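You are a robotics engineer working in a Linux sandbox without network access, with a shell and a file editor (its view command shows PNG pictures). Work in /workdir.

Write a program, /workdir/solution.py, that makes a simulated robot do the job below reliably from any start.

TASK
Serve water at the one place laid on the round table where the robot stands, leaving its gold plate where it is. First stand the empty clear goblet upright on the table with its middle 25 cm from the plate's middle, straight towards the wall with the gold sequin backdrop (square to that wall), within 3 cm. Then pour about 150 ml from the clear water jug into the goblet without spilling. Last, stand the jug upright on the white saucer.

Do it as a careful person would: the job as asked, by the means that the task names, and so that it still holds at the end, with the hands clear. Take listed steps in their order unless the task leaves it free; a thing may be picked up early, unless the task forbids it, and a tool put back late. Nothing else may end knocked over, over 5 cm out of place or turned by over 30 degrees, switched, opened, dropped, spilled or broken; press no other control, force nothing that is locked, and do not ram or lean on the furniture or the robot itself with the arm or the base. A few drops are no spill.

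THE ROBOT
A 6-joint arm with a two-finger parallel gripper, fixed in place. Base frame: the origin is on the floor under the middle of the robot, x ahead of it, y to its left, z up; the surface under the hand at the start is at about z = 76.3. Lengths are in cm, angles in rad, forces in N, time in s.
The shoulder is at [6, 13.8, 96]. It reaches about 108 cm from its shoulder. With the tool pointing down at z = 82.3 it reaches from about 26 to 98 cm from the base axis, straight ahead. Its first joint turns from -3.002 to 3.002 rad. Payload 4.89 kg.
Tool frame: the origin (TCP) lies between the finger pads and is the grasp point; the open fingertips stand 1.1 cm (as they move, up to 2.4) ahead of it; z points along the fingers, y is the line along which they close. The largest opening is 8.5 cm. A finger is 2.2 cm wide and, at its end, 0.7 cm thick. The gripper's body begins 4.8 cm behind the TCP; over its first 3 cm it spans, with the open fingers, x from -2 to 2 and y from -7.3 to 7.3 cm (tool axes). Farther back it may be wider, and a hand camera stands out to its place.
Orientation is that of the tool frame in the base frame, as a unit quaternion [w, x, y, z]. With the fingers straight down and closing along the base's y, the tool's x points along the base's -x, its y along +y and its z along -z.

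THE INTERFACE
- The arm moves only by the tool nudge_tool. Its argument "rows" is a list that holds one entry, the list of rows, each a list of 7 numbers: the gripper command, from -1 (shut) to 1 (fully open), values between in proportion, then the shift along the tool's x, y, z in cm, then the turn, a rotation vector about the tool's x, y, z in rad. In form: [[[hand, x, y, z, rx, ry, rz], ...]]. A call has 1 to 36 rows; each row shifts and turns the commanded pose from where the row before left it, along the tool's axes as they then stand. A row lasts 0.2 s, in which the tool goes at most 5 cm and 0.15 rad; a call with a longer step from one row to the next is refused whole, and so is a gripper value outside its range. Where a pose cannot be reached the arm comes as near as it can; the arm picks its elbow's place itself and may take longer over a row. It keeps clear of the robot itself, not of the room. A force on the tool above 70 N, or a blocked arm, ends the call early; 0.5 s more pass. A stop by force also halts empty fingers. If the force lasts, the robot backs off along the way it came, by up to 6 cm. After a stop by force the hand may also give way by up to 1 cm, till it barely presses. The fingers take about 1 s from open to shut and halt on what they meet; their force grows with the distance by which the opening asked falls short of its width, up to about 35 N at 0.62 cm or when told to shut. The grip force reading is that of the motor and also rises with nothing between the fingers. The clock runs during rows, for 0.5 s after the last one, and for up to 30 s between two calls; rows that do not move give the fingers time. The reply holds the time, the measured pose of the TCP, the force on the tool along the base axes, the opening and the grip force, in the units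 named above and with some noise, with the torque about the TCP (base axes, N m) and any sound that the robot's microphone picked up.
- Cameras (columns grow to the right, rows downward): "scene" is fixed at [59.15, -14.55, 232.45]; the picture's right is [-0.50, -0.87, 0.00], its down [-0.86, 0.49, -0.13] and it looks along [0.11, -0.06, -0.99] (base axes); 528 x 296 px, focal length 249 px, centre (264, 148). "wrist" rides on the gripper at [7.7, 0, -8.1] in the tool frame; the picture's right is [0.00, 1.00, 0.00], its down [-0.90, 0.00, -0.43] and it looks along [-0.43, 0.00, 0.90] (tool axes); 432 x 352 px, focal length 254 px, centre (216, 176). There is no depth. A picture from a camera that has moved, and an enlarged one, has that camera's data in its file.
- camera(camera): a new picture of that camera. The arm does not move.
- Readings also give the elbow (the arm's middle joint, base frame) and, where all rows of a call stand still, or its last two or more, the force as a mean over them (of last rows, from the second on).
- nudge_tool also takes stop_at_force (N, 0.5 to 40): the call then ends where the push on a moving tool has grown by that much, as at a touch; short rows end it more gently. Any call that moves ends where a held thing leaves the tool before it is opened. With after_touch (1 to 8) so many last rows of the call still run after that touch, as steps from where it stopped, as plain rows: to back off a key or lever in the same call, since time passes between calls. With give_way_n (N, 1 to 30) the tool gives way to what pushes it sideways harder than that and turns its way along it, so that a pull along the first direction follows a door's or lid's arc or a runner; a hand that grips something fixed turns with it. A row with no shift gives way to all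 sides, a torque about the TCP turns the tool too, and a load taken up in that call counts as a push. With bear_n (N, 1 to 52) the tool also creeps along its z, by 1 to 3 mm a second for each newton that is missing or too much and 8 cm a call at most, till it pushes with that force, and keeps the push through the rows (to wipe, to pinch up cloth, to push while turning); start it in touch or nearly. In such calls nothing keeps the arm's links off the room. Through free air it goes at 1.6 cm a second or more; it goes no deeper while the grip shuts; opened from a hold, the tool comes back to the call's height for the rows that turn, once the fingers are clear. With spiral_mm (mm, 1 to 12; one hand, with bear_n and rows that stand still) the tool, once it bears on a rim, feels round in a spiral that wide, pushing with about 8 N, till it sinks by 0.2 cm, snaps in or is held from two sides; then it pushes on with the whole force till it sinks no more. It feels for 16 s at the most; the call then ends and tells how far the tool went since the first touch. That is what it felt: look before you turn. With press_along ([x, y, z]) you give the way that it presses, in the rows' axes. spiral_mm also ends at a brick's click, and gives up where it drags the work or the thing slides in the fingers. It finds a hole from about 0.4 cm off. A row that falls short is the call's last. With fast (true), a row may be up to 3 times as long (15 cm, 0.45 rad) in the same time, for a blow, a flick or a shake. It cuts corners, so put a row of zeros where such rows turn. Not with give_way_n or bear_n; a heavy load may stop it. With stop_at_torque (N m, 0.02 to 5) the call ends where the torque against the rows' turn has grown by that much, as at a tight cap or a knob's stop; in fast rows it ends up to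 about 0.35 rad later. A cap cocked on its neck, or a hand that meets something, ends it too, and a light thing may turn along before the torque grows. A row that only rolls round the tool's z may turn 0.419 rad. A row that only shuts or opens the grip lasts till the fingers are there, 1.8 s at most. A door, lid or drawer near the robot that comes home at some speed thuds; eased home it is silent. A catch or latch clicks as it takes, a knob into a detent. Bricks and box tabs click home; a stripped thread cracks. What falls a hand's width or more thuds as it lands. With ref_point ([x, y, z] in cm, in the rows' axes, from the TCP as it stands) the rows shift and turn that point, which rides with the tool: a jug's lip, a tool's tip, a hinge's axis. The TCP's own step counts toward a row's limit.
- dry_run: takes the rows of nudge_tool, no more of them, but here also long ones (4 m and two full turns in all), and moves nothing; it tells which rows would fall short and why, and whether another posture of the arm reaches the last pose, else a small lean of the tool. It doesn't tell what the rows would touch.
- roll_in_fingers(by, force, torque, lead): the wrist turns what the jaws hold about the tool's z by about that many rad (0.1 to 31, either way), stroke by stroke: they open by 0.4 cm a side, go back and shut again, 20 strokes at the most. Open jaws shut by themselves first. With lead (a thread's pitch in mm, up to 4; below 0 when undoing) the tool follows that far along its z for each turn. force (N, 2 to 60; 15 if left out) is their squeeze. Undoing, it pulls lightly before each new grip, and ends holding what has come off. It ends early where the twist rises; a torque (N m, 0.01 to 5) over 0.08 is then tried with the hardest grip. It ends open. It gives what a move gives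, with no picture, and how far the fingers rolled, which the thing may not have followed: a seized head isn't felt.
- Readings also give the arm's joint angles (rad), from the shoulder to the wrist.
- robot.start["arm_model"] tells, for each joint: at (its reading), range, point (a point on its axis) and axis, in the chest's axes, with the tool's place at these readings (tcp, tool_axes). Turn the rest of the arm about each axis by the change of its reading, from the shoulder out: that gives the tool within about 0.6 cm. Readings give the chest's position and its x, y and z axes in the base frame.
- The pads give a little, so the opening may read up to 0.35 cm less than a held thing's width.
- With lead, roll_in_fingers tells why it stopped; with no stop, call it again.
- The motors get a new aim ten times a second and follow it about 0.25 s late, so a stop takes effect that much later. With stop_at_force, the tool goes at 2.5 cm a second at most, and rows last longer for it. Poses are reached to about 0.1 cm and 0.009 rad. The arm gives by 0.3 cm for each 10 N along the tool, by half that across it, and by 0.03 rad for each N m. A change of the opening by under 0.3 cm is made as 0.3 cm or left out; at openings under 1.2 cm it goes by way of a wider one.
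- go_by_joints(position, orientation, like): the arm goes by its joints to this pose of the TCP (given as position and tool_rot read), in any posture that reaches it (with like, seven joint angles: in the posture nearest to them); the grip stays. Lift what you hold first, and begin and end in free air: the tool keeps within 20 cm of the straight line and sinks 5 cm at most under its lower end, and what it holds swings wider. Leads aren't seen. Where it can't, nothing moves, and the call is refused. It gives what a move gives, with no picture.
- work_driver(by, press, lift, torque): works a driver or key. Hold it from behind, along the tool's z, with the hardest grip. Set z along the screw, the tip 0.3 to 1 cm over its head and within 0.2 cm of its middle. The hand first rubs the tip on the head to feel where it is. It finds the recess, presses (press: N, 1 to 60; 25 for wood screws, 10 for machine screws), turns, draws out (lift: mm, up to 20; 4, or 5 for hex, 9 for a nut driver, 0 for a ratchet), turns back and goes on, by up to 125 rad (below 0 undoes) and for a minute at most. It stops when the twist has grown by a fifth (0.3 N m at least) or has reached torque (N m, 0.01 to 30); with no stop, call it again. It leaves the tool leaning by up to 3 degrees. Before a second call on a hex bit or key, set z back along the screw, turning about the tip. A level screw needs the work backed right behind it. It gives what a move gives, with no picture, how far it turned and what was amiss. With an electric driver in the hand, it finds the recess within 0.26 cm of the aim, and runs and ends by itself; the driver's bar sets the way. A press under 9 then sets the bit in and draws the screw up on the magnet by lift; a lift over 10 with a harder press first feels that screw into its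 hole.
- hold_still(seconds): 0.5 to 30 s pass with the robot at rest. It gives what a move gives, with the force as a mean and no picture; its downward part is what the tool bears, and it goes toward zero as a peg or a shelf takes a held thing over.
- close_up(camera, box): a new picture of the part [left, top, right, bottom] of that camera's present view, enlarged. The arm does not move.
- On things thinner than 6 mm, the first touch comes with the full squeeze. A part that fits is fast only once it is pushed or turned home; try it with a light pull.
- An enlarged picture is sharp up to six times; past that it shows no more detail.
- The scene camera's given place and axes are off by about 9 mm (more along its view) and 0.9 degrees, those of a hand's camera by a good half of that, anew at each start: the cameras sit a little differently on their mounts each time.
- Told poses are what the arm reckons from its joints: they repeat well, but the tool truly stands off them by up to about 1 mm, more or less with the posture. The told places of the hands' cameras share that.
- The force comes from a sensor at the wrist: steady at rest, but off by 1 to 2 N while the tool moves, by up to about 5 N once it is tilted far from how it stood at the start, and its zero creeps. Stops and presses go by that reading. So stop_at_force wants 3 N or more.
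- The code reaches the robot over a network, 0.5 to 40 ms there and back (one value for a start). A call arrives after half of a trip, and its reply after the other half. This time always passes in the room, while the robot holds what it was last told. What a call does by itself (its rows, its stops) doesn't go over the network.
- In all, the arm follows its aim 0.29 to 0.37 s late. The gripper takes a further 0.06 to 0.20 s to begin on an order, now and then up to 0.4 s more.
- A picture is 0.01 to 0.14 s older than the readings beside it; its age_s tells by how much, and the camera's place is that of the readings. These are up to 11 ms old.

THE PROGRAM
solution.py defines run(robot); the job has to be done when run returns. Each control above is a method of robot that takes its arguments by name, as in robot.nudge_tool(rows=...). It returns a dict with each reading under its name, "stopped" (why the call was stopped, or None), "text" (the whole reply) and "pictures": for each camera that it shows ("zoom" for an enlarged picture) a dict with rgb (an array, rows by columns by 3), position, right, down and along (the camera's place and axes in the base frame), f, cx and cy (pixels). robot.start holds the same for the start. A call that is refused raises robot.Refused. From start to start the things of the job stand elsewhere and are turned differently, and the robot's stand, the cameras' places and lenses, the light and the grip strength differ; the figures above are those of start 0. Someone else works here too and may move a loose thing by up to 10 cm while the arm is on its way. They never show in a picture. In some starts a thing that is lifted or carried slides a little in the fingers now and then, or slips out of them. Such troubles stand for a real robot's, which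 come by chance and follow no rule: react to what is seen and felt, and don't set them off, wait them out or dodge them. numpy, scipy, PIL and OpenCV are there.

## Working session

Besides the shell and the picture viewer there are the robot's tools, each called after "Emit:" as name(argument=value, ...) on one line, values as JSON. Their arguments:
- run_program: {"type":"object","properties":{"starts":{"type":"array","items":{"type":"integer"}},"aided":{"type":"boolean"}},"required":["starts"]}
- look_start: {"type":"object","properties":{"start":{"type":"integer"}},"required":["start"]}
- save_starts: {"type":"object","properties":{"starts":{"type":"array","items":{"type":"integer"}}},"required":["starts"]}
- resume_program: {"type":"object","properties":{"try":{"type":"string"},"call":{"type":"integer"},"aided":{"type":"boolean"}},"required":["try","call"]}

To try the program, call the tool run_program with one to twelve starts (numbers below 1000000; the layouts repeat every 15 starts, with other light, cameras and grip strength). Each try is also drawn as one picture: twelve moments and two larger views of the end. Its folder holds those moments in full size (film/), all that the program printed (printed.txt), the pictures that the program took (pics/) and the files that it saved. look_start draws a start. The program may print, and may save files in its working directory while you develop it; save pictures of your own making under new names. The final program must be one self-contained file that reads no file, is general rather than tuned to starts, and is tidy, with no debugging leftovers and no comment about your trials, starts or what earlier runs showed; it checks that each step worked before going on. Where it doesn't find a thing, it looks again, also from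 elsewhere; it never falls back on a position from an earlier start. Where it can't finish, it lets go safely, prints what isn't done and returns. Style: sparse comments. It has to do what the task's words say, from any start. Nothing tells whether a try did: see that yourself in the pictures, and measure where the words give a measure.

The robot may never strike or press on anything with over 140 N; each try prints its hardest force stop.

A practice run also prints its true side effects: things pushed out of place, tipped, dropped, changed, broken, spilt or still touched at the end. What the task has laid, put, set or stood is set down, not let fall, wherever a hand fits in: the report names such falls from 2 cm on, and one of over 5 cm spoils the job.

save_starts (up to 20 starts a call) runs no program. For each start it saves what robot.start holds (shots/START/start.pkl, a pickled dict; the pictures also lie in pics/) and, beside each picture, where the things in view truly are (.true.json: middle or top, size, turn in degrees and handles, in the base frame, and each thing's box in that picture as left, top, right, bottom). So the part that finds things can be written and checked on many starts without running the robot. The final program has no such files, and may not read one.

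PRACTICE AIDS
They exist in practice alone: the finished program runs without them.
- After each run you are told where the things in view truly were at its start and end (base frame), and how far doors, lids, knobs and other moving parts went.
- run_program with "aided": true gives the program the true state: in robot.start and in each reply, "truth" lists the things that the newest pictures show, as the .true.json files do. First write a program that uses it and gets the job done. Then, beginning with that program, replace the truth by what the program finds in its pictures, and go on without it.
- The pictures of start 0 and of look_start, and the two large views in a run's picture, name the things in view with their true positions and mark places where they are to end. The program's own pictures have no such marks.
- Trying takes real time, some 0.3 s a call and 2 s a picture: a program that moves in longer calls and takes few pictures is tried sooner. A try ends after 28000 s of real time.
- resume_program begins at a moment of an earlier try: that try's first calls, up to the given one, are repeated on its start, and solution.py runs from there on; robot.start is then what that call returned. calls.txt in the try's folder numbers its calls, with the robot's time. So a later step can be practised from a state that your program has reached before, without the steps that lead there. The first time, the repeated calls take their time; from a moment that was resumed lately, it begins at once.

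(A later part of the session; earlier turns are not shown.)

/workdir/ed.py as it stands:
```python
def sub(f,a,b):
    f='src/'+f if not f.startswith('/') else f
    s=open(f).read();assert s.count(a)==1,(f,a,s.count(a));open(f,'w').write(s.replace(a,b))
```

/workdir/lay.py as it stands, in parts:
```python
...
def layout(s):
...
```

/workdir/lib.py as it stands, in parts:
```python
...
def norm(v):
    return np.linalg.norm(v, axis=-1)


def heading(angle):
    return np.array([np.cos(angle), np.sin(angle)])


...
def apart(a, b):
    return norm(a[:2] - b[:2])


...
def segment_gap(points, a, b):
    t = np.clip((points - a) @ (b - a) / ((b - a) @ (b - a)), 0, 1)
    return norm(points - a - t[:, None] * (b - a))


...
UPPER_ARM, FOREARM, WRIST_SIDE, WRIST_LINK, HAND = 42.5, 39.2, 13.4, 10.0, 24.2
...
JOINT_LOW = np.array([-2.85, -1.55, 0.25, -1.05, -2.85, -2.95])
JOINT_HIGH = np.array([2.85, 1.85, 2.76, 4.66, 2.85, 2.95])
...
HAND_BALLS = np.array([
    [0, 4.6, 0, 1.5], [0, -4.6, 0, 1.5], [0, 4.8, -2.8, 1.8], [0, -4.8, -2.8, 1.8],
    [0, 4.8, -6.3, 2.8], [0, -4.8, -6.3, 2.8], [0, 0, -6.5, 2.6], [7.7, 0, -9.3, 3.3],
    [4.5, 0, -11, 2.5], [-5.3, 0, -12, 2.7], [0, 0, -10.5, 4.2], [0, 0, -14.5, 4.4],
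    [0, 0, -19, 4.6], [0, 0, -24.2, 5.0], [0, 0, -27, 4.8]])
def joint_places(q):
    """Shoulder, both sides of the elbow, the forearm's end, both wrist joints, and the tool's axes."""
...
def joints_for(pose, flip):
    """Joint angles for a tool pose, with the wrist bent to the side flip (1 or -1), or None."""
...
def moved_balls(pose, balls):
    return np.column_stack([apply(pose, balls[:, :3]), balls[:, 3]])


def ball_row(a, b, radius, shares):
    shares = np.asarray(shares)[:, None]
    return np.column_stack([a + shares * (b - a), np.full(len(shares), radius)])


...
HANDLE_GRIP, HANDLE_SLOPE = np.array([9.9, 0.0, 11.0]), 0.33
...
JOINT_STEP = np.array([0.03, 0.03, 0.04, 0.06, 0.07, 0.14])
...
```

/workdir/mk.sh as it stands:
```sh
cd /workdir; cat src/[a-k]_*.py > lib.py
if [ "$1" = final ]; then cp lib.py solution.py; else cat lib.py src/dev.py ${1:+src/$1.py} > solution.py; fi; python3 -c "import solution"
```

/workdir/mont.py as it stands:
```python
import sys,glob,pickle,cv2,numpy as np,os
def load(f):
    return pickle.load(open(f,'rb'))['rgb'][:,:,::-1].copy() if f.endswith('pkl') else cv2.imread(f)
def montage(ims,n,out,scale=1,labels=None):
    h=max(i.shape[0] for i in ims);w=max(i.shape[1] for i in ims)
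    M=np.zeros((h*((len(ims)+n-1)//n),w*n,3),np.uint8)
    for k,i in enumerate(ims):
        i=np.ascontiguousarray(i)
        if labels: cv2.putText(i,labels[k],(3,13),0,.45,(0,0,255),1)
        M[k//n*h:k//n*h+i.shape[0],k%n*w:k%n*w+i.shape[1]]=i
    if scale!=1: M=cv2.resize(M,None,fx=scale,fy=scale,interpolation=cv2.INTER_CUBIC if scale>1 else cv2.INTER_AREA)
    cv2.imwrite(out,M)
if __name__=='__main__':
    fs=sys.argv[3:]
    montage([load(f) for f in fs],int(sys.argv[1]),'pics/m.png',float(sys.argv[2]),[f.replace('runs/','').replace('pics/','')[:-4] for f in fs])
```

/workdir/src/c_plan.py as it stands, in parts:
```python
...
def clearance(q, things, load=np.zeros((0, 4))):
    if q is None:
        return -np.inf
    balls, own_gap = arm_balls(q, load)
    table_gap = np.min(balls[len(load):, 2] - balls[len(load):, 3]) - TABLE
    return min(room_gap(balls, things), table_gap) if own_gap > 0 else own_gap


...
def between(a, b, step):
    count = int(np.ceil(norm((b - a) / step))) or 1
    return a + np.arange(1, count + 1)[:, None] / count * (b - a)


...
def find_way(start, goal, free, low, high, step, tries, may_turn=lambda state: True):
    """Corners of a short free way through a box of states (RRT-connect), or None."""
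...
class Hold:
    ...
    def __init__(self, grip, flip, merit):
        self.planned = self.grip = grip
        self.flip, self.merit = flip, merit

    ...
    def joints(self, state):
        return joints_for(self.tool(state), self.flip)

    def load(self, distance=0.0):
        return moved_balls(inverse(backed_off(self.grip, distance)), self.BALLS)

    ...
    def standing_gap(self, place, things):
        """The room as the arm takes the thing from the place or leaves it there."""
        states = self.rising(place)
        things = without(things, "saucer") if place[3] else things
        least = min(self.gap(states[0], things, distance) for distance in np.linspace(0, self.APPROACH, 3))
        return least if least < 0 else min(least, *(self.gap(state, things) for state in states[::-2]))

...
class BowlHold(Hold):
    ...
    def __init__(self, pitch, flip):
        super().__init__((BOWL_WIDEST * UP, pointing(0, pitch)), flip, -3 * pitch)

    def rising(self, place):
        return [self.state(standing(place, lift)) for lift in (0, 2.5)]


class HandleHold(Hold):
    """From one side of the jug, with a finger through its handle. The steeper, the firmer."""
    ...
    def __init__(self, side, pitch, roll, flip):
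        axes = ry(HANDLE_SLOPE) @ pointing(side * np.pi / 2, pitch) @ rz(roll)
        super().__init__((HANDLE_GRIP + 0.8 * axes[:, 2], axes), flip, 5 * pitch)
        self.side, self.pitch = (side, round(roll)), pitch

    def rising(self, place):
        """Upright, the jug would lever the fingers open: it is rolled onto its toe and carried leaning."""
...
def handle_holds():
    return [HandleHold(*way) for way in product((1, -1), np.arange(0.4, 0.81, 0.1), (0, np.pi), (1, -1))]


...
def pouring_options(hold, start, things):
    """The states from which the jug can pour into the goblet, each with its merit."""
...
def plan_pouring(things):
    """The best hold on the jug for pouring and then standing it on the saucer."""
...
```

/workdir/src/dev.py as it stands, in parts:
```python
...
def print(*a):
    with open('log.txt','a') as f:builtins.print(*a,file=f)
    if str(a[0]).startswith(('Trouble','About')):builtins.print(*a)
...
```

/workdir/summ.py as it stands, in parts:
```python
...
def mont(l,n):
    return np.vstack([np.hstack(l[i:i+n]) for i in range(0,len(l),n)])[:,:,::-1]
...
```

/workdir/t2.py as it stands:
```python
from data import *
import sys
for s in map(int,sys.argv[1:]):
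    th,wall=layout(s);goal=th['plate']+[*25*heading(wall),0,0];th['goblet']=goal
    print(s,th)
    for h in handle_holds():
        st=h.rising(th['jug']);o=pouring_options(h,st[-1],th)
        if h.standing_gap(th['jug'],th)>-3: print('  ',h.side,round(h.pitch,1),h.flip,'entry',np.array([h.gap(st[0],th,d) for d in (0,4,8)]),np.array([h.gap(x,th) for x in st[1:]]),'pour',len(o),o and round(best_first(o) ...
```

```bash
cd /workdir && cat src/i_water.py src/dev.py data.py lg.sh; python3 t2.py 1 13; nproc
```

```text
# ---------------------------------------------------------------- measuring the water

ML_PER_RAD, DRAIN_TIME, ML_PER_NEWTON = 1720.0, 3.4, 102.0
BOWL_VOLUMES, BOWL_LEVELS, BOWL_RADII = [42, 58, 91, 150, 297], [8.1, 8.6, 9.5, 11, 14.8], [3.05, 3.3, 3.52, 3.6, 3.4]


class Flow:
    """Reckons how much has left the jug from its tilt and the load on the wrist (a particle filter).

    Water above the lip drains away exponentially. The load's zero creeps, and jumps whenever the arm moves.
    """

    COUNT = 30000

    def __init__(self, time, tilt):
        self.time, self.tilt = time, tilt
        self.rng = np.random.default_rng(0)
        self.above_lip = self.rng.uniform(-1500, 0, self.COUNT)
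        self.gone, self.zero = np.zeros((2, self.COUNT))
        self.zero_variance = 1e8

    def wait_until(self, time):
        seconds, self.time = time - self.time, time
        drained = np.maximum(self.above_lip, 0) * (1 - np.exp(-seconds / DRAIN_TIME))
        self.gone += drained
        self.above_lip += 0.4 * self.rng.standard_t(2, self.COUNT) - drained
        self.zero_variance += 1.25 ** 2 * seconds

    def tilted(self, time, tilt):
        self.wait_until(time)
        self.above_lip += (tilt - self.tilt) * ML_PER_RAD * self.rng.normal(1, 0.1, self.COUNT)
        self.tilt = tilt
        self.zero_variance += 42 ** 2

    def weighed(self, time, load):
        self.wait_until(time)
        surprise = load * ML_PER_NEWTON + self.gone - self.zero
        variance = self.zero_variance + 1.8 ** 2
        self.zero += surprise * self.zero_variance / variance
        self.zero_variance *= 1 - self.zero_variance / variance
        weights = np.cumsum((1 + surprise ** 2 / variance / 8) ** -4.5)
        kept = np.searchsorted(weights, (np.arange(self.COUNT) + self.rng.random()) / self.COUNT * weights[-1])
        self.above_lip, self.gone, self.zero = self.above_lip[kept], self.gone[kept], self.zero[kept]

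    def poured(self):
        return self.gone.mean()

    def pending(self):
        return np.maximum(self.above_lip, 0).mean()


def goblet_volume(view, goblet):
    """The water in the goblet, from the height of its bluish surface, or None if that doesn't show."""
    def contrast(volume):
        level, radius = (np.interp(volume, BOWL_VOLUMES, table) for table in (BOWL_LEVELS, BOWL_RADII))
        rings = view.sample(blue, over(goblet) + [ring(share * radius, level) for share in np.linspace(0.75, 1.25, 6)])
        return np.nan_to_num(rings[:3].mean() - rings[3:].mean())

    blue = np.clip(-view.warmth, 0, 0.04)
    volume = max(range(BOWL_VOLUMES[0], BOWL_VOLUMES[-1], 2), key=contrast)
    return volume if contrast(volume) > 0.008 else None


import pickle
np.set_printoptions(precision=2,suppress=True,linewidth=200)
import builtins
def print(*a):
    with open('log.txt','a') as f:builtins.print(*a,file=f)
    if str(a[0]).startswith(('Trouble','About')):builtins.print(*a)
class Spy:
    """Passes calls on, saves pictures, and keeps the truth for logs only."""
    def __init__(s,robot):
        s.r=robot;s.start=robot.start
        if not all(c in (s.start.get('pictures') or {}) for c in('scene','wrist')):s.start=dict(s.start,pictures={c:robot.camera(camera=c)['pictures'][c] for c in('scene','wrist')})
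        s.Refused=robot.Refused;s.n=0;s.last=None,None;s.T={};s.see(robot.start)
    def see(s,d):
        for t in d.get('truth') or []:
            n={'water jug':'jug'}.get(t['name'],t['name'])
            if n in('jug','goblet','saucer') and 'centre' in t or 'plate' in n:
                old=s.T.get(n);s.T[n]=t
                held=W and W[0].hold and W[0].hold.NAME
                if n==held and 'centre' in t and 'tool_rot' in d:
                    w,x,y,z=d['tool_rot'];R=Rotation.from_quat([x,y,z,w]).as_matrix();c=R.T@(np.array(t['centre'])-d['position'])
                    if s.last[0] is W[0].hold and norm(c-s.last[1])>.3:print('!!SLID',n,c-s.last[1],'call',s.n,'w',d['gripper_width'],'tilt',t['tilt'])
                    s.last=W[0].hold,c
                if old and 'centre' in t and n!=held and norm(np.subtract(old['centre'],t['centre'])[:2])>1: print('!!MOVED',n,old['centre'],old['yaw'],t['centre'],t['yaw'],t['tilt'],'call',s.n)
    def __getattr__(s,name):
        f=getattr(s.r,name)
        def g(**kw):
            d=f(**kw);s.n+=1;s.see(d)
            if name in('camera','close_up'):
                P=list(d['pictures'].values())[0];w=W[0]
                pickle.dump(dict(P,tool=w.arm.pose,truth=dict(s.T),mounts=w.eyes.mounts,things=w.things,grip=w.hold and w.hold.grip,width=w.arm.width),open(f'v{s.n:03d}_{kw["camera"]}_{TAG[-1]}.pkl','wb'))
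            if d.get('stopped'):print('   stop@',s.n,d['stopped'][:200],d['wrist_force'],d['gripper_width'])
            x={k:v for k,v in d.items() if k not in SKIP and k!='taken' and 'times' not in k and 'stopped' not in k}
            if x:print('   extra@',s.n,x)
            return d
        return g
SKIP=('time','position','tool_rot','wrist_force','ft_torque','gripper_width','gripper_force','stopped','text','pictures','joint angles','elbow','chest position','chest axes','truth','arm_model','mean force',"joints allow a turn about the tool's z of")
W=[];TAG=['']
def tplace(n):
    t=W[0].arm.robot.T.get(n)
    if not t or 'centre' not in t:return None
    y=np.radians(t['yaw']);return np.array([*(t['centre'][:2]-2.2*(n=='jug')*heading(y)),y*(n=='jug')])
def perr(n):
    t=tplace(n);p=W[0].things.get(n)
    if t is None or p is None:return p
    return np.array([*(p[:2]-t[:2]),np.degrees(wrap(p[2]-t[2]))*(n=='jug')])
def logged(cls,name,after):
    f=getattr(cls,name)
    def g(self,*a,**k):
        TAG.append(name+'-'+(a[0] if a and isinstance(a[0],str) else W[0].hold.NAME if W and W[0].hold else ''))
        try:r=f(self,*a,**k)
        finally:TAG.pop()
        w=W[0];print(f'[{w.arm.robot.n} t={w.arm.reply["time"]:.0f}]',name,*after(w,r,*a));return r
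    setattr(cls,name,g)
_init=Waiter.__init__
def init(self,robot):
    _init(self,Spy(robot));W.append(self)
Waiter.__init__=init
def load_report(w,r,*a):
    h=w.hold;p=h.held(w.arm.pose);s=h.state(p);s0=h.state(compose(w.arm.pose,inverse(h.planned)));t=w.arm.robot.T.get(h.NAME)
    out=[h.NAME,'w',w.arm.width,'F',w.arm.reply.get('mean force'),'slide',compose(inverse(h.grip),h.planned)[0],np.degrees(wrap((s-s0)[3:])).round(1),'tilt',np.degrees(s[4]).round(1),'roll',np.degrees(p[1][2,1]).round(1)]
    if t and 'centre' in t:out+=['ERR',apply(p,np.array([2.2,0,10.5] if h.NAME=='jug' else [0,0,7.4]))-t['centre'],'tilt',round(np.degrees(np.arccos(p[1][2,2]))),t['tilt'],'yaw',round(np.degrees(wrap(s[3]-np.radians(t['yaw']))))]
    return out
logged(Waiter,'survey',lambda w,r:[np.degrees(w.wall).round(1),*[perr(n) for n in OUTLINES]])
logged(Waiter,'inspect',lambda w,r,n:[n,r,'err',perr(n)])
logged(Waiter,'check_place',lambda w,r,n:[n,CONF[-1],perr(n)])
CONF=[];_cf=Eyes.confirms
def cf(*a):
    CONF.append(_cf(*a));return CONF[-1]
Eyes.confirms=cf
PL=[]
def flowlog(name,k):
    f=getattr(Flow,name)
    def g(s,t,v):
        f(s,t,v);a=W[0].arm
        PL.append([k,t,s.tilt,W[0].load_state()[4],*a.reply['mean force' if k else 'wrist_force'],*a.reply['ft_torque'],a.width,s.poured(),s.pending()]);np.save('pour.npy',PL)
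    setattr(Flow,name,g)
flowlog('tilted',0);flowlog('weighed',1)
logged(Waiter,'pour',lambda w,r:['served',round(w.served),'max tilt',np.degrees(np.array(PL)[:,3].max()).round(1)])
logged(Waiter,'water_in_goblet',lambda w,r:[r])
logged(Waiter,'free_hand',lambda w,r:[])
_gv=goblet_volume
def goblet_volume(*a):
    r=_gv(*a);print('   volume',r);return r
logged(Waiter,'take',lambda w,r,h,p:[h.NAME,getattr(h,'side',''),getattr(h,'pitch',''),h.flip,w.arm.width])
logged(Waiter,'watch_load',load_report)
logged(Waiter,'follow',lambda w,r,*a:[w.arm.width,w.arm.reply['gripper_force'],w.arm.reply['wrist_force']])
logged(Arm,'swing',lambda w,r,q:[q,w.arm.joints-q,w.arm.pose[0]-tool_pose(q)[0]])
logged(Waiter,'let_go',lambda w,r:[])
_hp=Eyes.held_pose
def hp(*a):
    r=_hp(*a)
    if r is None:print('   load not seen')
    return r
Eyes.held_pose=hp
def run(robot):
    import traceback
    try:Waiter(robot).serve()
    except Exception:print(traceback.format_exc()[-700:]);builtins.print('CRASHED')
from lib import *
from lay import layout
import pickle,time,glob
from mont import montage
np.set_printoptions(precision=2,suppress=True,linewidth=200)
def views(run,M=None):
    M=M or {'scene':np.zeros(6),'wrist':np.zeros(6)};out={}
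    for f in sorted(glob.glob(run+'/v*.pkl')):
        P=pickle.load(open(f,'rb'));v=View(P,'wrist' if P['rgb'].shape[0]>320 else 'scene',M);v.P=P;out[f.split('/')[-1][1:-4]]=v
    return out
S13=(1,2,3,7,9,12,13,16,17)
for r in runs/$1*; do echo "== $r"; grep "!!\|Trouble\|False\|not seen\|pour\|water_in\|extra\|Error\|free_hand" $r/log.txt | cut -c1-150 | uniq -c | sed 's/^ *1 //'; done
1 {'plate': array([42.4, -9. ,  0. ,  0. ]), 'saucer': array([58. , 12.7,  0. ,  0. ]), 'goblet': array([ 60.08, -26.68,   0.  ,   0.  ]), 'jug': array([79.47, 13.95,  0.66,  0.  ]), 'stand': array([ 93.31, -38.55,   3.02,   0.  ])}
   (-1, 0) 0.4 1 entry [-1.34 -0.14 -0.35] [-1.36 -1.26 -1.29 -1.43 -1.37 -1.16] pour 26 3.0
   (-1, 3) 0.4 1 entry [-1.34 -0.14 -0.35] [-1.36 -1.26 -1.29 -1.43 -1.37 -1.16] pour 27 3.0
   (-1, 0) 0.5 1 entry [-2.13  7.9   7.9 ] [-2.15 -2.05 -1.8  -1.38 -0.8  -0.19] pour 25 3.0
   (-1, 3) 0.5 1 entry [-2.13  6.98  7.9 ] [-2.15 -2.05 -1.8  -1.38 -0.8  -0.19] pour 27 3.0
   (-1, 0) 0.6 1 entry [-2.64  7.9   7.9 ] [-2.22 -1.69 -1.04 -0.28  5.98  8.28] pour 25 3.0
   (-1, 3) 0.6 1 entry [-2.64  7.9   7.9 ] [-2.22 -1.69 -1.04 -0.28  5.98  8.28] pour 26 3.0
   (-1, 0) 0.7 1 entry [-1.71  7.9   7.9 ] [-1.09 -0.37  6.94  6.46  5.98  8.28] pour 24 3.0
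   (-1, 3) 0.7 1 entry [-1.71  7.9   7.9 ] [-1.09 -0.37  6.94  6.46  5.98  8.28] pour 27 3.0
   (-1, 0) 0.8 1 entry [-0.09  7.9   7.9 ] [7.71 7.39 6.94 6.46 5.98 8.28] pour 21 3.0
   (-1, 3) 0.8 1 entry [-0.09  7.9   7.9 ] [7.71 7.39 6.94 6.46 5.98 8.28] pour 23 3.0
13 {'plate': array([ 44.8, -12.9,   0. ,   0. ]), 'saucer': array([62.7, 19.4,  0. ,  0. ]), 'goblet': array([ 62.48, -30.58,   0.  ,   0.  ]), 'jug': array([80.04,  4.76, -0.79,  0.  ]), 'stand': array([ 93.31, -38.55,   3.02,   0.  ])}
   (1, 0) 0.5 1 entry [-0.79  1.96  2.  ] [0.42 1.97 3.71 5.55 6.47 8.67] pour 14 2.3
   (1, 3) 0.5 1 entry [-0.79  1.96  2.  ] [0.42 1.97 3.71 5.55 6.47 8.67] pour 13 2.3
   (1, 0) 0.6 1 entry [1.51 1.05 0.8 ] [3.08 4.32 5.83 7.09 6.47 8.67] pour 12 1.8
   (1, 3) 0.6 1 entry [1.51 1.05 0.8 ] [3.08 4.32 5.83 7.09 6.47 8.67] pour 13 2.3
   (1, 0) 0.7 1 entry [ 0.86  0.07 -0.32] [4.23 6.6  7.69 7.09 6.47 8.67] pour 7 0.6
   (1, 3) 0.7 1 entry [ 0.86  0.07 -0.32] [4.23 6.6  7.69 7.09 6.47 8.67] pour 10 2.2
   (1, 0) 0.8 1 entry [ 0.39 -0.72 -1.5 ] [3.97 7.11 7.69 7.09 6.47 8.67] pour 3 -0.5
   (1, 3) 0.8 1 entry [ 0.39 -0.72 -1.5 ] [3.97 7.11 7.69 7.09 6.47 8.67] pour 10 2.1
2
```

```bash
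cd /workdir && cat lay.py && cat > t3.py <<'E'
from data import *
import sys
def detail(q,load):
    (shoulder, upper, elbow, end, bend, wrist), axes = joint_places(q)
    hand = moved_balls((wrist + HAND * axes[:, 2], axes), np.vstack([load, HAND_BALLS]))
    outer = np.vstack([hand, ball_row(end, bend, 4.8, [-0.25, 0.1, 0.5]), ball_row(bend, wrist, 4.8, [-0.3, 0.2])])
    g=[segment_gap(hand[:-2, :3], elbow, end) - hand[:-2, 3] - 4.6,segment_gap(hand[:-4, :3], 1.25 * end - 0.25 * bend, bend) - hand[:-4, 3] - 5.0]
    return [(x.min().round(1),x.argmin()-len(load)) for x in g]
s=int(sys.argv[1])
th,wall=layout(s);goal=th['plate']+[*25*heading(wall),0,0];th['goblet']=goal
for side,pitch,flip in product((1,-1),np.arange(0.1,1.11,0.1),(1,-1)):
    h=HandleHold(side,pitch,0,flip);st=h.rising(th['jug']);q=h.joints(st[0])
    if q is not None: print(side,round(pitch,1),flip,q,detail(q,h.load()),h.standing_gap(th['jug'],th).round(1) if np.isfinite(h.standing_gap(th['jug'],th)) else None,len(pouring_options(h,st[-1],th)))
E
python3 t3.py 1; python3 t3.py 13
```

```text
import json,numpy as np
PL={0:(40.8,-9.4),1:(42.4,-9),2:(22.5,-45.8),3:(28.4,-47.6),4:(27.5,-50.8),5:(22.5,-45.8),6:(22.5,-45.8),7:(22.5,-50.8),8:(43.5,-8.7),9:(37.4,-46),10:(34.5,-43),11:(17.5,-50.8),12:(44.8,-12.9),13:(44.8,-12.9),14:(36,-43)}
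def layout(s):
    seen={}
    for c in('scene','wrist'):
        for t in json.load(open(f'/workdir/shots/{s}/pics/000_{c}.true.json'))['things']: seen[t['name']+('T' if 'top' in t else '')]=t
    T=seen['front round tableT'];wall=np.radians(T['yaw']+90);r=wall+np.pi/2
    M=np.array([[np.cos(r),-np.sin(r)],[np.sin(r),np.cos(r)]])
    j=seen['water jug'];y=np.radians(j['yaw'])
    th=dict(plate=np.array(PL[s%15]),saucer=np.array(seen['saucerT']['top'][:2]),goblet=np.array(seen['goblet']['centre'][:2]),
      jug=np.array([j['centre'][0]-2.2*np.cos(y),j['centre'][1]-2.2*np.sin(y),y]),stand=np.array([*(T['top'][:2]+M@[-1.3,1.8]),r+np.radians(128)]))
    th={k:np.append(v,[0,0])[:4] for k,v in th.items()}
    return th,wall
-1 0.1 -1 [ 0.35  1.34  0.4  -0.16 -2.85 -0.02] [(np.float64(-2.8), np.int64(7)), (np.float64(-3.3), np.int64(7))] None 12
-1 0.2 1 [ 0.35  1.28  0.96  3.15  2.83 -2.84] [(np.float64(0.2), np.int64(9)), (np.float64(-1.8), np.int64(-48))] None 13
-1 0.3 1 [ 0.34  1.19  1.04  2.87  2.78 -2.59] [(np.float64(1.8), np.int64(4)), (np.float64(-1.4), np.int64(-37))] -1.4 26
-1 0.4 1 [ 0.34  1.12  1.07  2.64  2.72 -2.41] [(np.float64(1.6), np.int64(4)), (np.float64(-1.3), np.int64(-27))] -1.3 26
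-1 0.5 1 [ 0.33  1.08  1.06  2.44  2.65 -2.29] [(np.float64(1.4), np.int64(-18)), (np.float64(-2.1), np.int64(-17))] -2.1 25
-1 0.6 1 [ 0.32  1.05  1.03  2.28  2.57 -2.2 ] [(np.float64(0.7), np.int64(-18)), (np.float64(-2.6), np.int64(-17))] -2.6 25
-1 0.7 1 [ 0.3   1.04  0.99  2.15  2.48 -2.15] [(np.float64(0.8), np.int64(-18)), (np.float64(-1.7), np.int64(-17))] -1.7 24
-1 0.8 1 [ 0.29  1.03  0.93  2.03  2.39 -2.11] [(np.float64(1.5), np.int64(-18)), (np.float64(-0.1), np.int64(-17))] -0.1 21
-1 0.9 1 [ 0.27  1.04  0.87  1.91  2.31 -2.08] [(np.float64(2.6), np.int64(-18)), (np.float64(1.7), np.int64(-18))] 6.5 17
-1 1.0 1 [ 0.25  1.05  0.8   1.81  2.22 -2.07] [(np.float64(4.0), np.int64(-18)), (np.float64(3.4), np.int64(-18))] 6.5 16
-1 1.1 1 [ 0.23  1.07  0.73  1.71  2.13 -2.06] [(np.float64(5.4), np.int64(-19)), (np.float64(5.0), np.int64(-19))] 6.5 13
1 0.1 -1 [-0.49  1.01  1.08  0.18 -0.28 -0.  ] [(np.float64(11.8), np.int64(12)), (np.float64(6.8), np.int64(7))] None 15
1 0.2 1 [-0.48  1.09  1.41  3.39  0.3   2.81] [(np.float64(11.7), np.int64(12)), (np.float64(5.6), np.int64(9))] None 13
1 0.2 -1 [-0.48  1.1   0.89 -0.27 -0.3  -0.33] [(np.float64(11.7), np.int64(12)), (np.float64(7.0), np.int64(8))] None 14
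1 0.3 1 [-0.48  1.    1.47  3.08  0.35  2.56] [(np.float64(11.7), np.int64(12)), (np.float64(6.0), np.int64(9))] -4.2 14
1 0.3 -1 [-0.48  1.18  0.71 -0.64 -0.35 -0.58] [(np.float64(11.2), np.int64(12)), (np.float64(7.3), np.int64(8))] -6.4 14
1 0.4 1 [-0.47  0.94  1.48  2.84  0.42  2.38] [(np.float64(11.6), np.int64(12)), (np.float64(6.4), np.int64(9))] -4.0 13
1 0.4 -1 [-0.47  1.26  0.55 -0.91 -0.42 -0.76] [(np.float64(10.5), np.int64(12)), (np.float64(7.6), np.int64(8))] None 13
1 0.5 1 [-0.46  0.89  1.46  2.64  0.49  2.26] [(np.float64(11.5), np.int64(12)), (np.float64(6.8), np.int64(9))] -0.8 14
1 0.6 1 [-0.45  0.86  1.42  2.47  0.57  2.19] [(np.float64(11.4), np.int64(12)), (np.float64(7.0), np.int64(9))] 0.8 12
1 0.7 1 [-0.43  0.85  1.38  2.33  0.66  2.13] [(np.float64(11.2), np.int64(12)), (np.float64(7.1), np.int64(9))] -0.3 7
1 0.8 1 [-0.41  0.84  1.32  2.21  0.75  2.1 ] [(np.float64(11.0), np.int64(12)), (np.float64(7.2), np.int64(9))] -1.5 3
1 0.9 1 [-0.39  0.84  1.25  2.1   0.83  2.08] [(np.float64(10.8), np.int64(12)), (np.float64(7.3), np.int64(9))] -2.4 0
1 1.0 1 [-0.37  0.85  1.18  1.99  0.92  2.07] [(np.float64(10.6), np.int64(12)), (np.float64(7.4), np.int64(9))] -2.8 0
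1 1.1 1 [-0.35  0.87  1.1   1.89  1.01  2.06] [(np.float64(10.3), np.int64(12)), (np.float64(7.4), np.int64(9))] -2.8 0
```

```bash
cd /workdir && python3 - <<'E'
from ed import sub
sub('c_plan.py','''        super().__init__((HANDLE_GRIP + 0.8 * axes[:, 2], axes), flip, 5 * pitch)
''','''        depth, merit = (0.8, 5 * pitch) if pitch < 0.85 else (0.5, 2.0)
        super().__init__((HANDLE_GRIP + depth * axes[:, 2], axes), flip, merit)
''')
sub('c_plan.py','np.arange(0.4, 0.81, 0.1)','np.arange(0.4, 0.91, 0.1)')
E
sh mk.sh; cat > t4.py <<'E'
from data import *
import sys
rng=np.random.default_rng(int(sys.argv[1]))
R=float(sys.argv[2]);n=int(sys.argv[3])
for s in map(int,sys.argv[4:]):
    res=[]
    for k in range(n):
        th,wall=layout(s);goal=th['plate']+[*25*heading(wall),0,0];th['goblet']=goal
        while 1:
            d=R*np.sqrt(rng.uniform(.2,1))*heading(rng.uniform(0,6.3));j=th['jug']+[*d,rng.normal()*.02*R,0]
            if apart(j,th['plate'])>23 and apart(j,th['saucer'])>13.5 and apart(j,goal)>12 and apart(j,th['stand'])>24:break
        th['jug']=j;th['stand']=th['stand']+[*rng.normal(size=2)*.7,0,0]
        try:h=plan_pouring(th);res.append(f'{h.side[0]}/{h.pitch:.1f}')
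        except Trouble:res.append('FAIL'+str(d.round(0)))
    print(s,*res,flush=True)
E
(time python3 t4.py 0 10 8 0 1 2 3 4 5 6 7 > a.txt &  python3 t4.py 0 10 8 8 9 10 11 12 13 14 > b.txt; wait); cat a.txt b.txt
```

```text
0 1/0.8 FAIL[-7. -6.] 1/0.8 FAIL[ 4. -4.] 1/0.7 FAIL[ 7. -0.] 1/0.8 1/0.8
1 -1/0.9 -1/0.8 -1/0.8 -1/0.9 -1/0.6 -1/0.5 -1/0.6 -1/0.6
2 1/0.8 1/0.8 1/0.8 1/0.8 1/0.8 1/0.8 1/0.8 1/0.8
3 1/0.8 1/0.8 1/0.8 FAIL[-3.  3.] 1/0.8 1/0.8 1/0.8 1/0.8
4 -1/0.7 -1/0.7 -1/0.8 -1/0.7 -1/0.6 FAIL[-5. -3.] FAIL[-0. -8.] FAIL[8. 5.]
5 -1/0.5 -1/0.8 -1/0.8 -1/0.8 -1/0.8 -1/0.4 -1/0.6 -1/0.8
6 -1/0.8 -1/0.9 -1/0.8 -1/0.8 -1/0.6 -1/0.8 -1/0.6 -1/0.9
7 -1/0.9 FAIL[ 3. -7.] -1/0.8 -1/0.8 -1/0.8 -1/0.8 -1/0.8 -1/0.6
8 FAIL[-1.  8.] FAIL[-7. -6.] 1/0.8 FAIL[ 4. -4.] 1/0.7 FAIL[ 7. -0.] 1/0.8 FAIL[-6. -4.]
9 FAIL[-4. -4.] FAIL[ 5. -4.] FAIL[ 2. -7.] 1/0.8 FAIL[ 6. -2.] FAIL[-9.  3.] FAIL[-10.   2.] 1/0.8
10 FAIL[-1. -5.] 1/0.7 FAIL[ 4. -9.] 1/0.7 FAIL[-1. -5.] FAIL[9. 4.] FAIL[ 7. -1.] FAIL[-8. -3.]
11 -1/0.6 -1/0.5 -1/0.8 -1/0.8 -1/0.8 -1/0.6 FAIL[-9. -1.] -1/0.7
12 FAIL[  0. -10.] FAIL[-2. -8.] 1/0.8 FAIL[ 5. -1.] FAIL[-8. -5.] 1/0.8 1/0.7 1/0.8
13 FAIL[  1. -10.] FAIL[ 3. -4.] 1/0.8 FAIL[8. 5.] FAIL[ 8. -0.] FAIL[ 3. -7.] FAIL[ 3. -4.] 1/0.8
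14 FAIL[ 2. -8.] 1/0.7 FAIL[7. 0.] FAIL[ 4. -8.] FAIL[10. -1.] FAIL[ 5. -6.] 1/0.8 1/0.8
real	0m46.682s
user	0m46.468s
sys	0m0.040s
```

```bash
cd /workdir && tail -12 runs/028_start17/log.txt | cut -c1-220; echo; grep -v "follow\|watch_load" runs/028_start20/log.txt | tail -42 | cut -c1-200; tail -3 runs/028_start17/calls.txt | cut -c1-300
```

```text
[182 t=237] check_place saucer True [0.   0.13 0.  ]
[184 t=246] follow 1.43 28.1 [0.2, -0.5, -12.3]
   stop@ 186 stopped in row 9: the force on the tool changed by as much as was asked; the commanded pose now lies on the row's line, as far along as the tool got [1.1, -0.3, -10.8] 1.43
[188 t=254] let_go
[192 t=260] inspect jug [ 60.02 -33.94  -2.99   1.2 ] err [ 0.15  0.38 -1.35]
[194 t=266] swing [-1.47  0.08  2.39  1.84 -0.25  1.23] [ 0.    0.    0.    0.01 -0.    0.01] [ 0.04 -0.01 -0.05]
   volume 144
[199 t=277] swing [-1.66  0.37  1.72  0.33  0.27 -0.21] [-0.   -0.    0.    0.01 -0.    0.01] [ 0.04  0.03 -0.02]
   volume 156
[202 t=282] water_in_goblet None
Trouble: there is no free way for the arm
About 153 ml served.

[40 t=65] inspect goblet [ 22.52 -70.95   0.     0.  ] err [0.02 0.05 0.  ]
[44 t=70] inspect saucer [ 50.54 -34.07   0.     0.  ] err [0.04 0.03 0.  ]
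[48 t=74] inspect jug [ 69.33 -51.65   1.83   0.  ] err [ 0.1  -0.12  0.85]
[50 t=82] swing [-1.2   0.38  1.82  1.75  0.26 -0.89] [-0.    0.   -0.01 -0.01  0.   -0.01] [-0.   -0.05 -0.01]
[54 t=87] check_place jug True [ 0.1  -0.12  0.85]
[57 t=90] check_place jug True [ 0.1  -0.12  0.85]
!!SLID jug [ 0.28  0.05 -0.23] call 60 w 1.44 tilt 41
[63 t=103] take jug (-1, 3) 0.7999999999999999 1 1.44
!!SLID jug [ 0.5   0.03 -0.25] call 64 w 1.44 tilt 47
Trouble: the goblet is not to be seen in its place
   load not seen
!!SLID jug [ 0.29 -0.    0.22] call 79 w 1.52 tilt 4
   stop@ 82 stopped in row 5: the force on the tool changed by as much as was asked; the commanded pose now lies on the row's line, as far along as the tool got [0.0, -0.4, -7.1] 1.52
[84 t=135] let_go
[84 t=135] free_hand
[88 t=140] inspect plate [ 22.59 -45.79   0.     0.  ] err [ 22.59 -45.79   0.     0.  ]
[92 t=145] inspect goblet [ 22.46 -71.02   0.     0.  ] err [-0.04 -0.02  0.  ]
[96 t=154] inspect saucer [ 50.51 -34.04   0.     0.  ] err [0.01 0.06 0.  ]
[111 t=184] swing [-1.02 -0.04  1.58  0.   -0.27 -0.94] [-0.  0. -0.  0.  0.  0.] [-0.    0.01  0.03]
[124 t=205] survey -89.7 [ 22.51 -45.76   0.     0.  ] [0.01 0.05 0.  ] [-0.06  0.03  0.  ] [-0.13 -0.1  -1.14]
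[128 t=208] inspect jug [ 41.48 -61.32   0.83   0.  ] err [-0.14 -0.09 -0.36]
[130 t=216] swing [-1.3   0.22  2.08  1.69  0.26 -0.35] [-0.    0.   -0.   -0.   -0.   -0.01] [ 0.04 -0.   -0.06]
[134 t=222] check_place jug True [-0.14 -0.09 -0.36]
[137 t=226] check_place jug True [-0.14 -0.09 -0.36]
!!SLID jug [ 0.56 -0.12  1.2 ] call 140 w 1.48 tilt 39
[143 t=239] take jug (-1, 3) 0.7999999999999999 1 1.48
[149 t=242] check_place goblet False [-0.06  0.04  0.  ]
[252 t=356] pour served 156 max tilt 80.6
[258 t=361] check_place saucer True [-0.    0.05  0.  ]
[264 t=364] check_place saucer True [-0.    0.05  0.  ]
   stop@ 268 stopped in row 6: the force on the tool changed by as much as was asked; the commanded pose now lies on the row's line, as far along as the tool got [0.1, 0.1, -9.7] 1.52
[270 t=381] let_go
[279 t=401] inspect jug [ 50.79 -34.13   0.81   1.2 ] err [ 0.43 -0.27 -2.86]
[281 t=408] swing [-1.47  0.09  2.13  1.17 -0.27  0.94] [0.   0.   0.   0.02 0.   0.01] [ 0.04 -0.    0.05]
   volume 152
Trouble: there is no free way for the arm
[288 t=420] inspect jug [ 50.81 -34.13   0.8    1.2 ] err [ 0.46 -0.27 -2.97]
   volume 156
[293 t=432] swing [-1.79  0.72  1.28  0.35  0.26 -0.01] [-0.   -0.    0.    0.01  0.    0.01] [-0.02  0.04  0.02]
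   volume 160
[296 t=436] water_in_goblet 158.0
About 158 ml served.
200 280.9 s nudge_tool
201 281.9 s hold_still
202 281.9 s camera
```

```bash
cd /workdir && cat > t5.py <<'E'
from data import *
P=pickle.load(open(glob.glob('runs/028_start17/v202*')[0],'rb'))
th=P['things'];print(th)
home=np.array([-0.003, -0.028, 1.583, 1.555, 1.571, 0.0])
S=pickle.load(open('shots/17/start.pkl','rb'));home=np.delete(S['joint angles'],2);print(home,clearance(home,th))
for f in(1,-1):
    q=joints_for(P['tool'],f);print(q,clearance(q,th))
    if q is not None:print(np.array([clearance(x,th) for x in between(q,home,JOINT_STEP)]))
E
python3 t5.py; ls runs/028_start20/v06* runs/028_start20/v07* runs/028_start20/v09* runs/028_start20/v10* runs/028_start20/v14*
```

```text
{'stand': array([ 38.75, -97.25,   2.21,   0.  ]), 'plate': array([ 22.44, -45.65,   0.  ,   0.  ]), 'saucer': array([ 60.09, -33.96,   0.  ,   0.  ]), 'goblet': array([ 22.94, -70.72,   0.  ,   0.  ]), 'jug': array([ 60.02, -33.94,  -2.99,   1.2 ])}
[-0.61 -0.21  1.55  1.34  1.57 -0.61] 25.67518494685514
[-1.94  1.05  0.77  0.87  0.74  0.48] 7.9802636004933
[ 6.47  4.97  3.61  2.52  1.94  2.08  2.55  1.93  0.6  -0.35 -0.61 -0.07  0.55 -0.57 -1.32 -2.53 -3.71 -3.93 -4.91 -5.17 -3.77 -2.62 -2.52 -2.36 -2.06 -1.62 -1.04 -0.35  0.46  1.37  2.38  3.46  4.63
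  5.86  7.14  8.48  9.86 11.28 12.72 14.2  15.56 15.63 15.74 15.93 16.17 16.46 16.81 17.08 17.4  17.75 18.14 18.56 19.01 19.49 19.99 20.52 21.07 21.65 22.24 22.86 23.49 24.13 24.8  25.47 25.77 25.72
 25.68]
None -inf
runs/028_start20/v062_wrist_watch_load-jug.pkl
runs/028_start20/v063_scene_watch_load-jug.pkl
runs/028_start20/v066_wrist_watch_load-jug.pkl
runs/028_start20/v067_scene_watch_load-jug.pkl
runs/028_start20/v068_wrist_check_place-goblet.pkl
runs/028_start20/v069_scene_check_place-goblet.pkl
runs/028_start20/v073_wrist_watch_load-jug.pkl
runs/028_start20/v074_scene_watch_load-jug.pkl
runs/028_start20/v077_wrist_watch_load-jug.pkl
runs/028_start20/v078_scene_watch_load-jug.pkl
runs/028_start20/v091_wrist_inspect-goblet.pkl
runs/028_start20/v092_scene_inspect-goblet.pkl
runs/028_start20/v095_wrist_inspect-saucer.pkl
runs/028_start20/v096_scene_inspect-saucer.pkl
runs/028_start20/v099_wrist_inspect-jug.pkl
runs/028_start20/v100_scene_inspect-jug.pkl
runs/028_start20/v103_wrist_inspect-jug.pkl
runs/028_start20/v104_scene_inspect-jug.pkl
runs/028_start20/v108_wrist_inspect-jug.pkl
runs/028_start20/v109_scene_inspect-jug.pkl
runs/028_start20/v142_wrist_watch_load-jug.pkl
runs/028_start20/v143_scene_watch_load-jug.pkl
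runs/028_start20/v146_wrist_watch_load-jug.pkl
runs/028_start20/v147_scene_watch_load-jug.pkl
runs/028_start20/v148_wrist_check_place-goblet.pkl
runs/028_start20/v149_scene_check_place-goblet.pkl
```

```bash
cd /workdir && cat >> t5.py <<'E'
q0=joints_for(P['tool'],1)
for most,box,tries in((4,.7,1500),(4,1.2,1500),(2.5,.7,1500),(2.5,1.2,1500),(4,.7,6000)):
    ends = [(q, clearance(q, th) - 0.3) for q in (q0, home)]
    def free(q):
        margin = min(most, *(gap + 0.25 * norm((q - end) / JOINT_STEP) for end, gap in ends))
        return clearance(q, th) > margin
    low = np.maximum(np.minimum(q0, home) - box, JOINT_LOW);high = np.minimum(np.maximum(q0, home) + box, JOINT_HIGH)
    t=time.time();w=find_way(q0,home,free,low,high,JOINT_STEP,tries,lambda q:abs(q[4])>.25);print(most,box,tries,time.time()-t,w and np.array(w))
E
python3 t5.py | tail -22; cat > s1.py <<'E'
from data import *
import sys
from PIL import Image
fs=[]
for k,f in enumerate(sys.argv[3:]):
    P=pickle.load(open(f,'rb'));Image.fromarray(P['rgb']).save(f'/tmp/s{k}.png');fs.append(f'/tmp/s{k}.png')
import os;os.system(f'python3 mont.py {sys.argv[1]} {sys.argv[2]} '+' '.join(fs))
E
python3 s1.py 3 1 runs/028_start20/v06[89]* runs/028_start20/v149* runs/028_start20/v099* runs/028_start20/v10[03489]*
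```

```text
4 0.7 1500 1.3449184894561768 [[-1.94  1.05  0.77  0.87  0.74  0.48]
 [-1.97  0.92  1.18  0.99  0.79  0.36]
 [-1.96  0.91  1.24  0.95  0.85  0.26]
 [-1.72  0.75  1.46  0.82  1.07 -0.1 ]
 [-0.61 -0.21  1.55  1.34  1.57 -0.61]]
4 1.2 1500 0.6603415012359619 [[-1.94  1.05  0.77  0.87  0.74  0.48]
 [-1.93  0.87  1.06  0.65  1.03  0.38]
 [-1.56  0.53  1.35  0.58  1.02  0.07]
 [-0.61 -0.21  1.55  1.34  1.57 -0.61]]
2.5 0.7 1500 0.7856600284576416 [[-1.94  1.05  0.77  0.87  0.74  0.48]
 [-1.83  0.95  0.81  0.83  0.78  0.42]
 [-1.7   0.75  1.21  0.55  0.82  0.12]
 [-1.47  0.65  1.33  0.82  0.93 -0.1 ]
 [-0.61 -0.21  1.55  1.34  1.57 -0.61]]
2.5 1.2 1500 0.3172495365142822 [[-1.94  1.05  0.77  0.87  0.74  0.48]
 [-1.61  0.34  1.36  0.55  1.29 -0.28]
 [-0.61 -0.21  1.55  1.34  1.57 -0.61]]
4 0.7 6000 1.3655149936676025 [[-1.94  1.05  0.77  0.87  0.74  0.48]
 [-1.97  0.92  1.18  0.99  0.79  0.36]
 [-1.96  0.91  1.24  0.95  0.85  0.26]
 [-1.72  0.75  1.46  0.82  1.07 -0.1 ]
 [-0.61 -0.21  1.55  1.34  1.57 -0.61]]
```

View /workdir/pics/m.png

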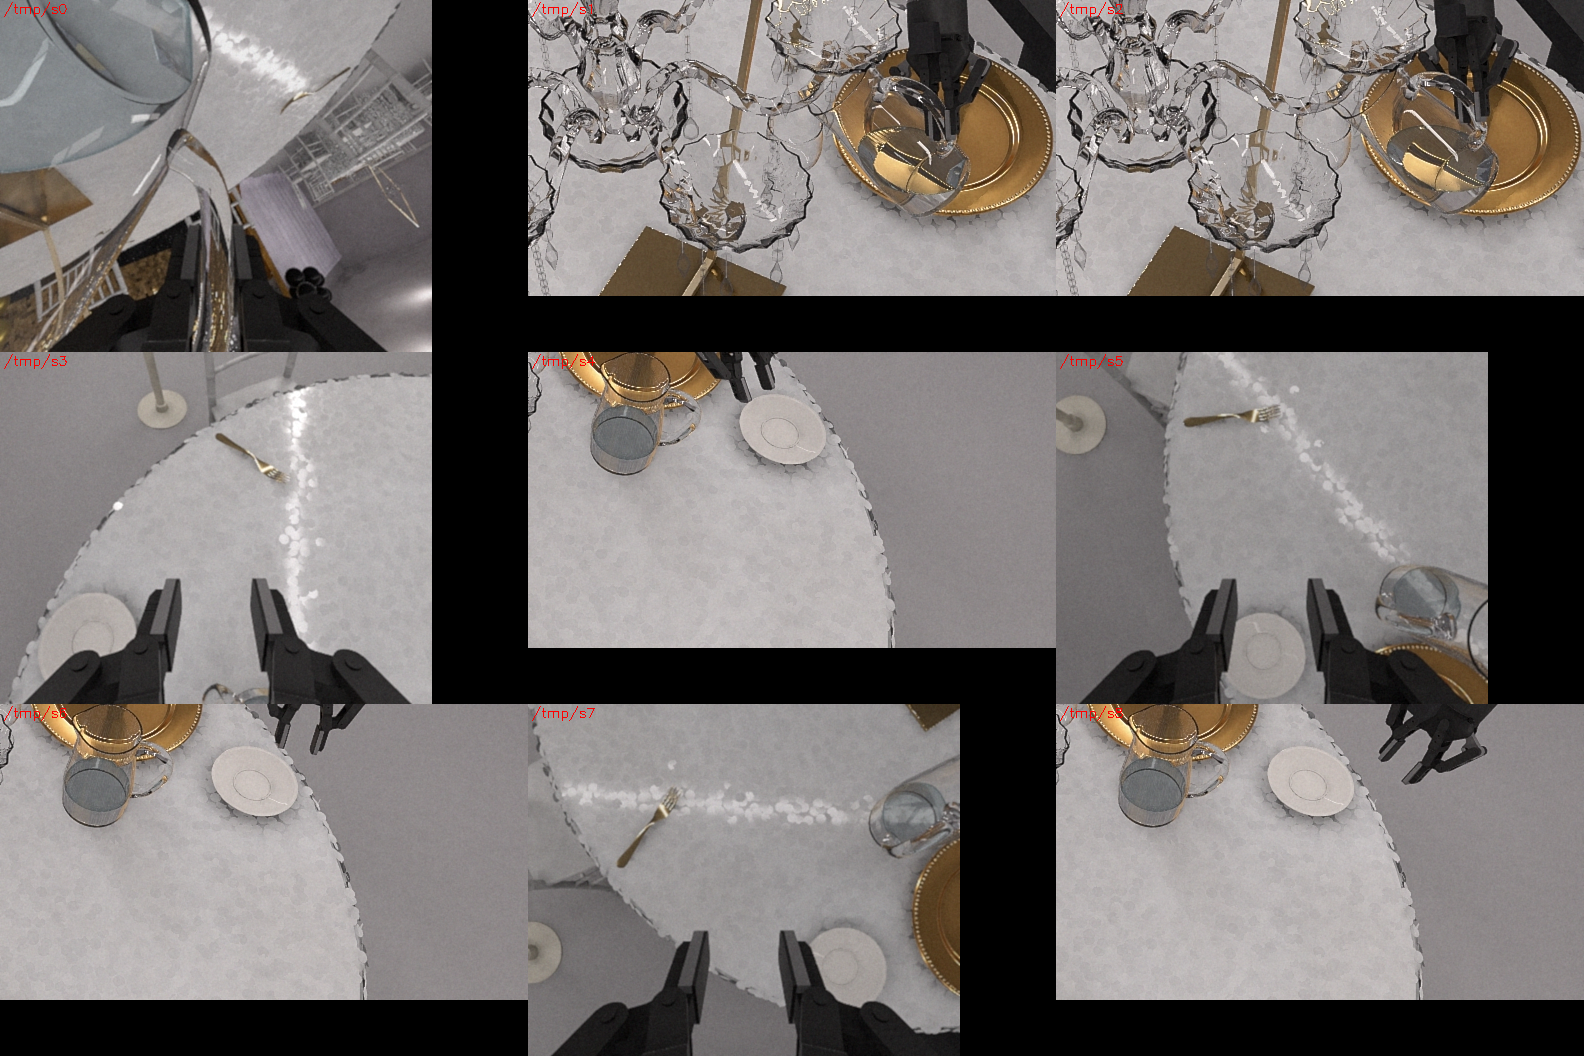

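```bash
cd /workdir && grep -H "check_place goblet\|take jug" runs/028*/log.txt | awk -F: '{print $1,$2}' | sed 's/runs.028_start//;s/.log.txt//' | awk '{if($4=="take")printf("\n%s %s%s %.1f:",$1,$6,$7,$8); else printf(" %s",$6)}'; python3 s1.py 4 0.9 $(for r in runs/028*; do ls $r/v*wrist_check_place-goblet.pkl | tail -1; done)
```

```text
 True True
15 (1,0) 0.6: True True True True True
17 (1,3) 0.8: True True True
18 (1,3) 0.8: True True True
19 (-1,3) 0.8: True False True True
20 (-1,3) 0.8:
20 (-1,3) 0.8: False True True
21 (-1,3) 0.8: True False True True
23 (1,0) 0.6: True True True
24 (1,0) 0.6: True True True
28 (1,3) 0.6: True True True True
29 (1,0) 0.6: True True True
4 (-1,3) 0.8: True False
```

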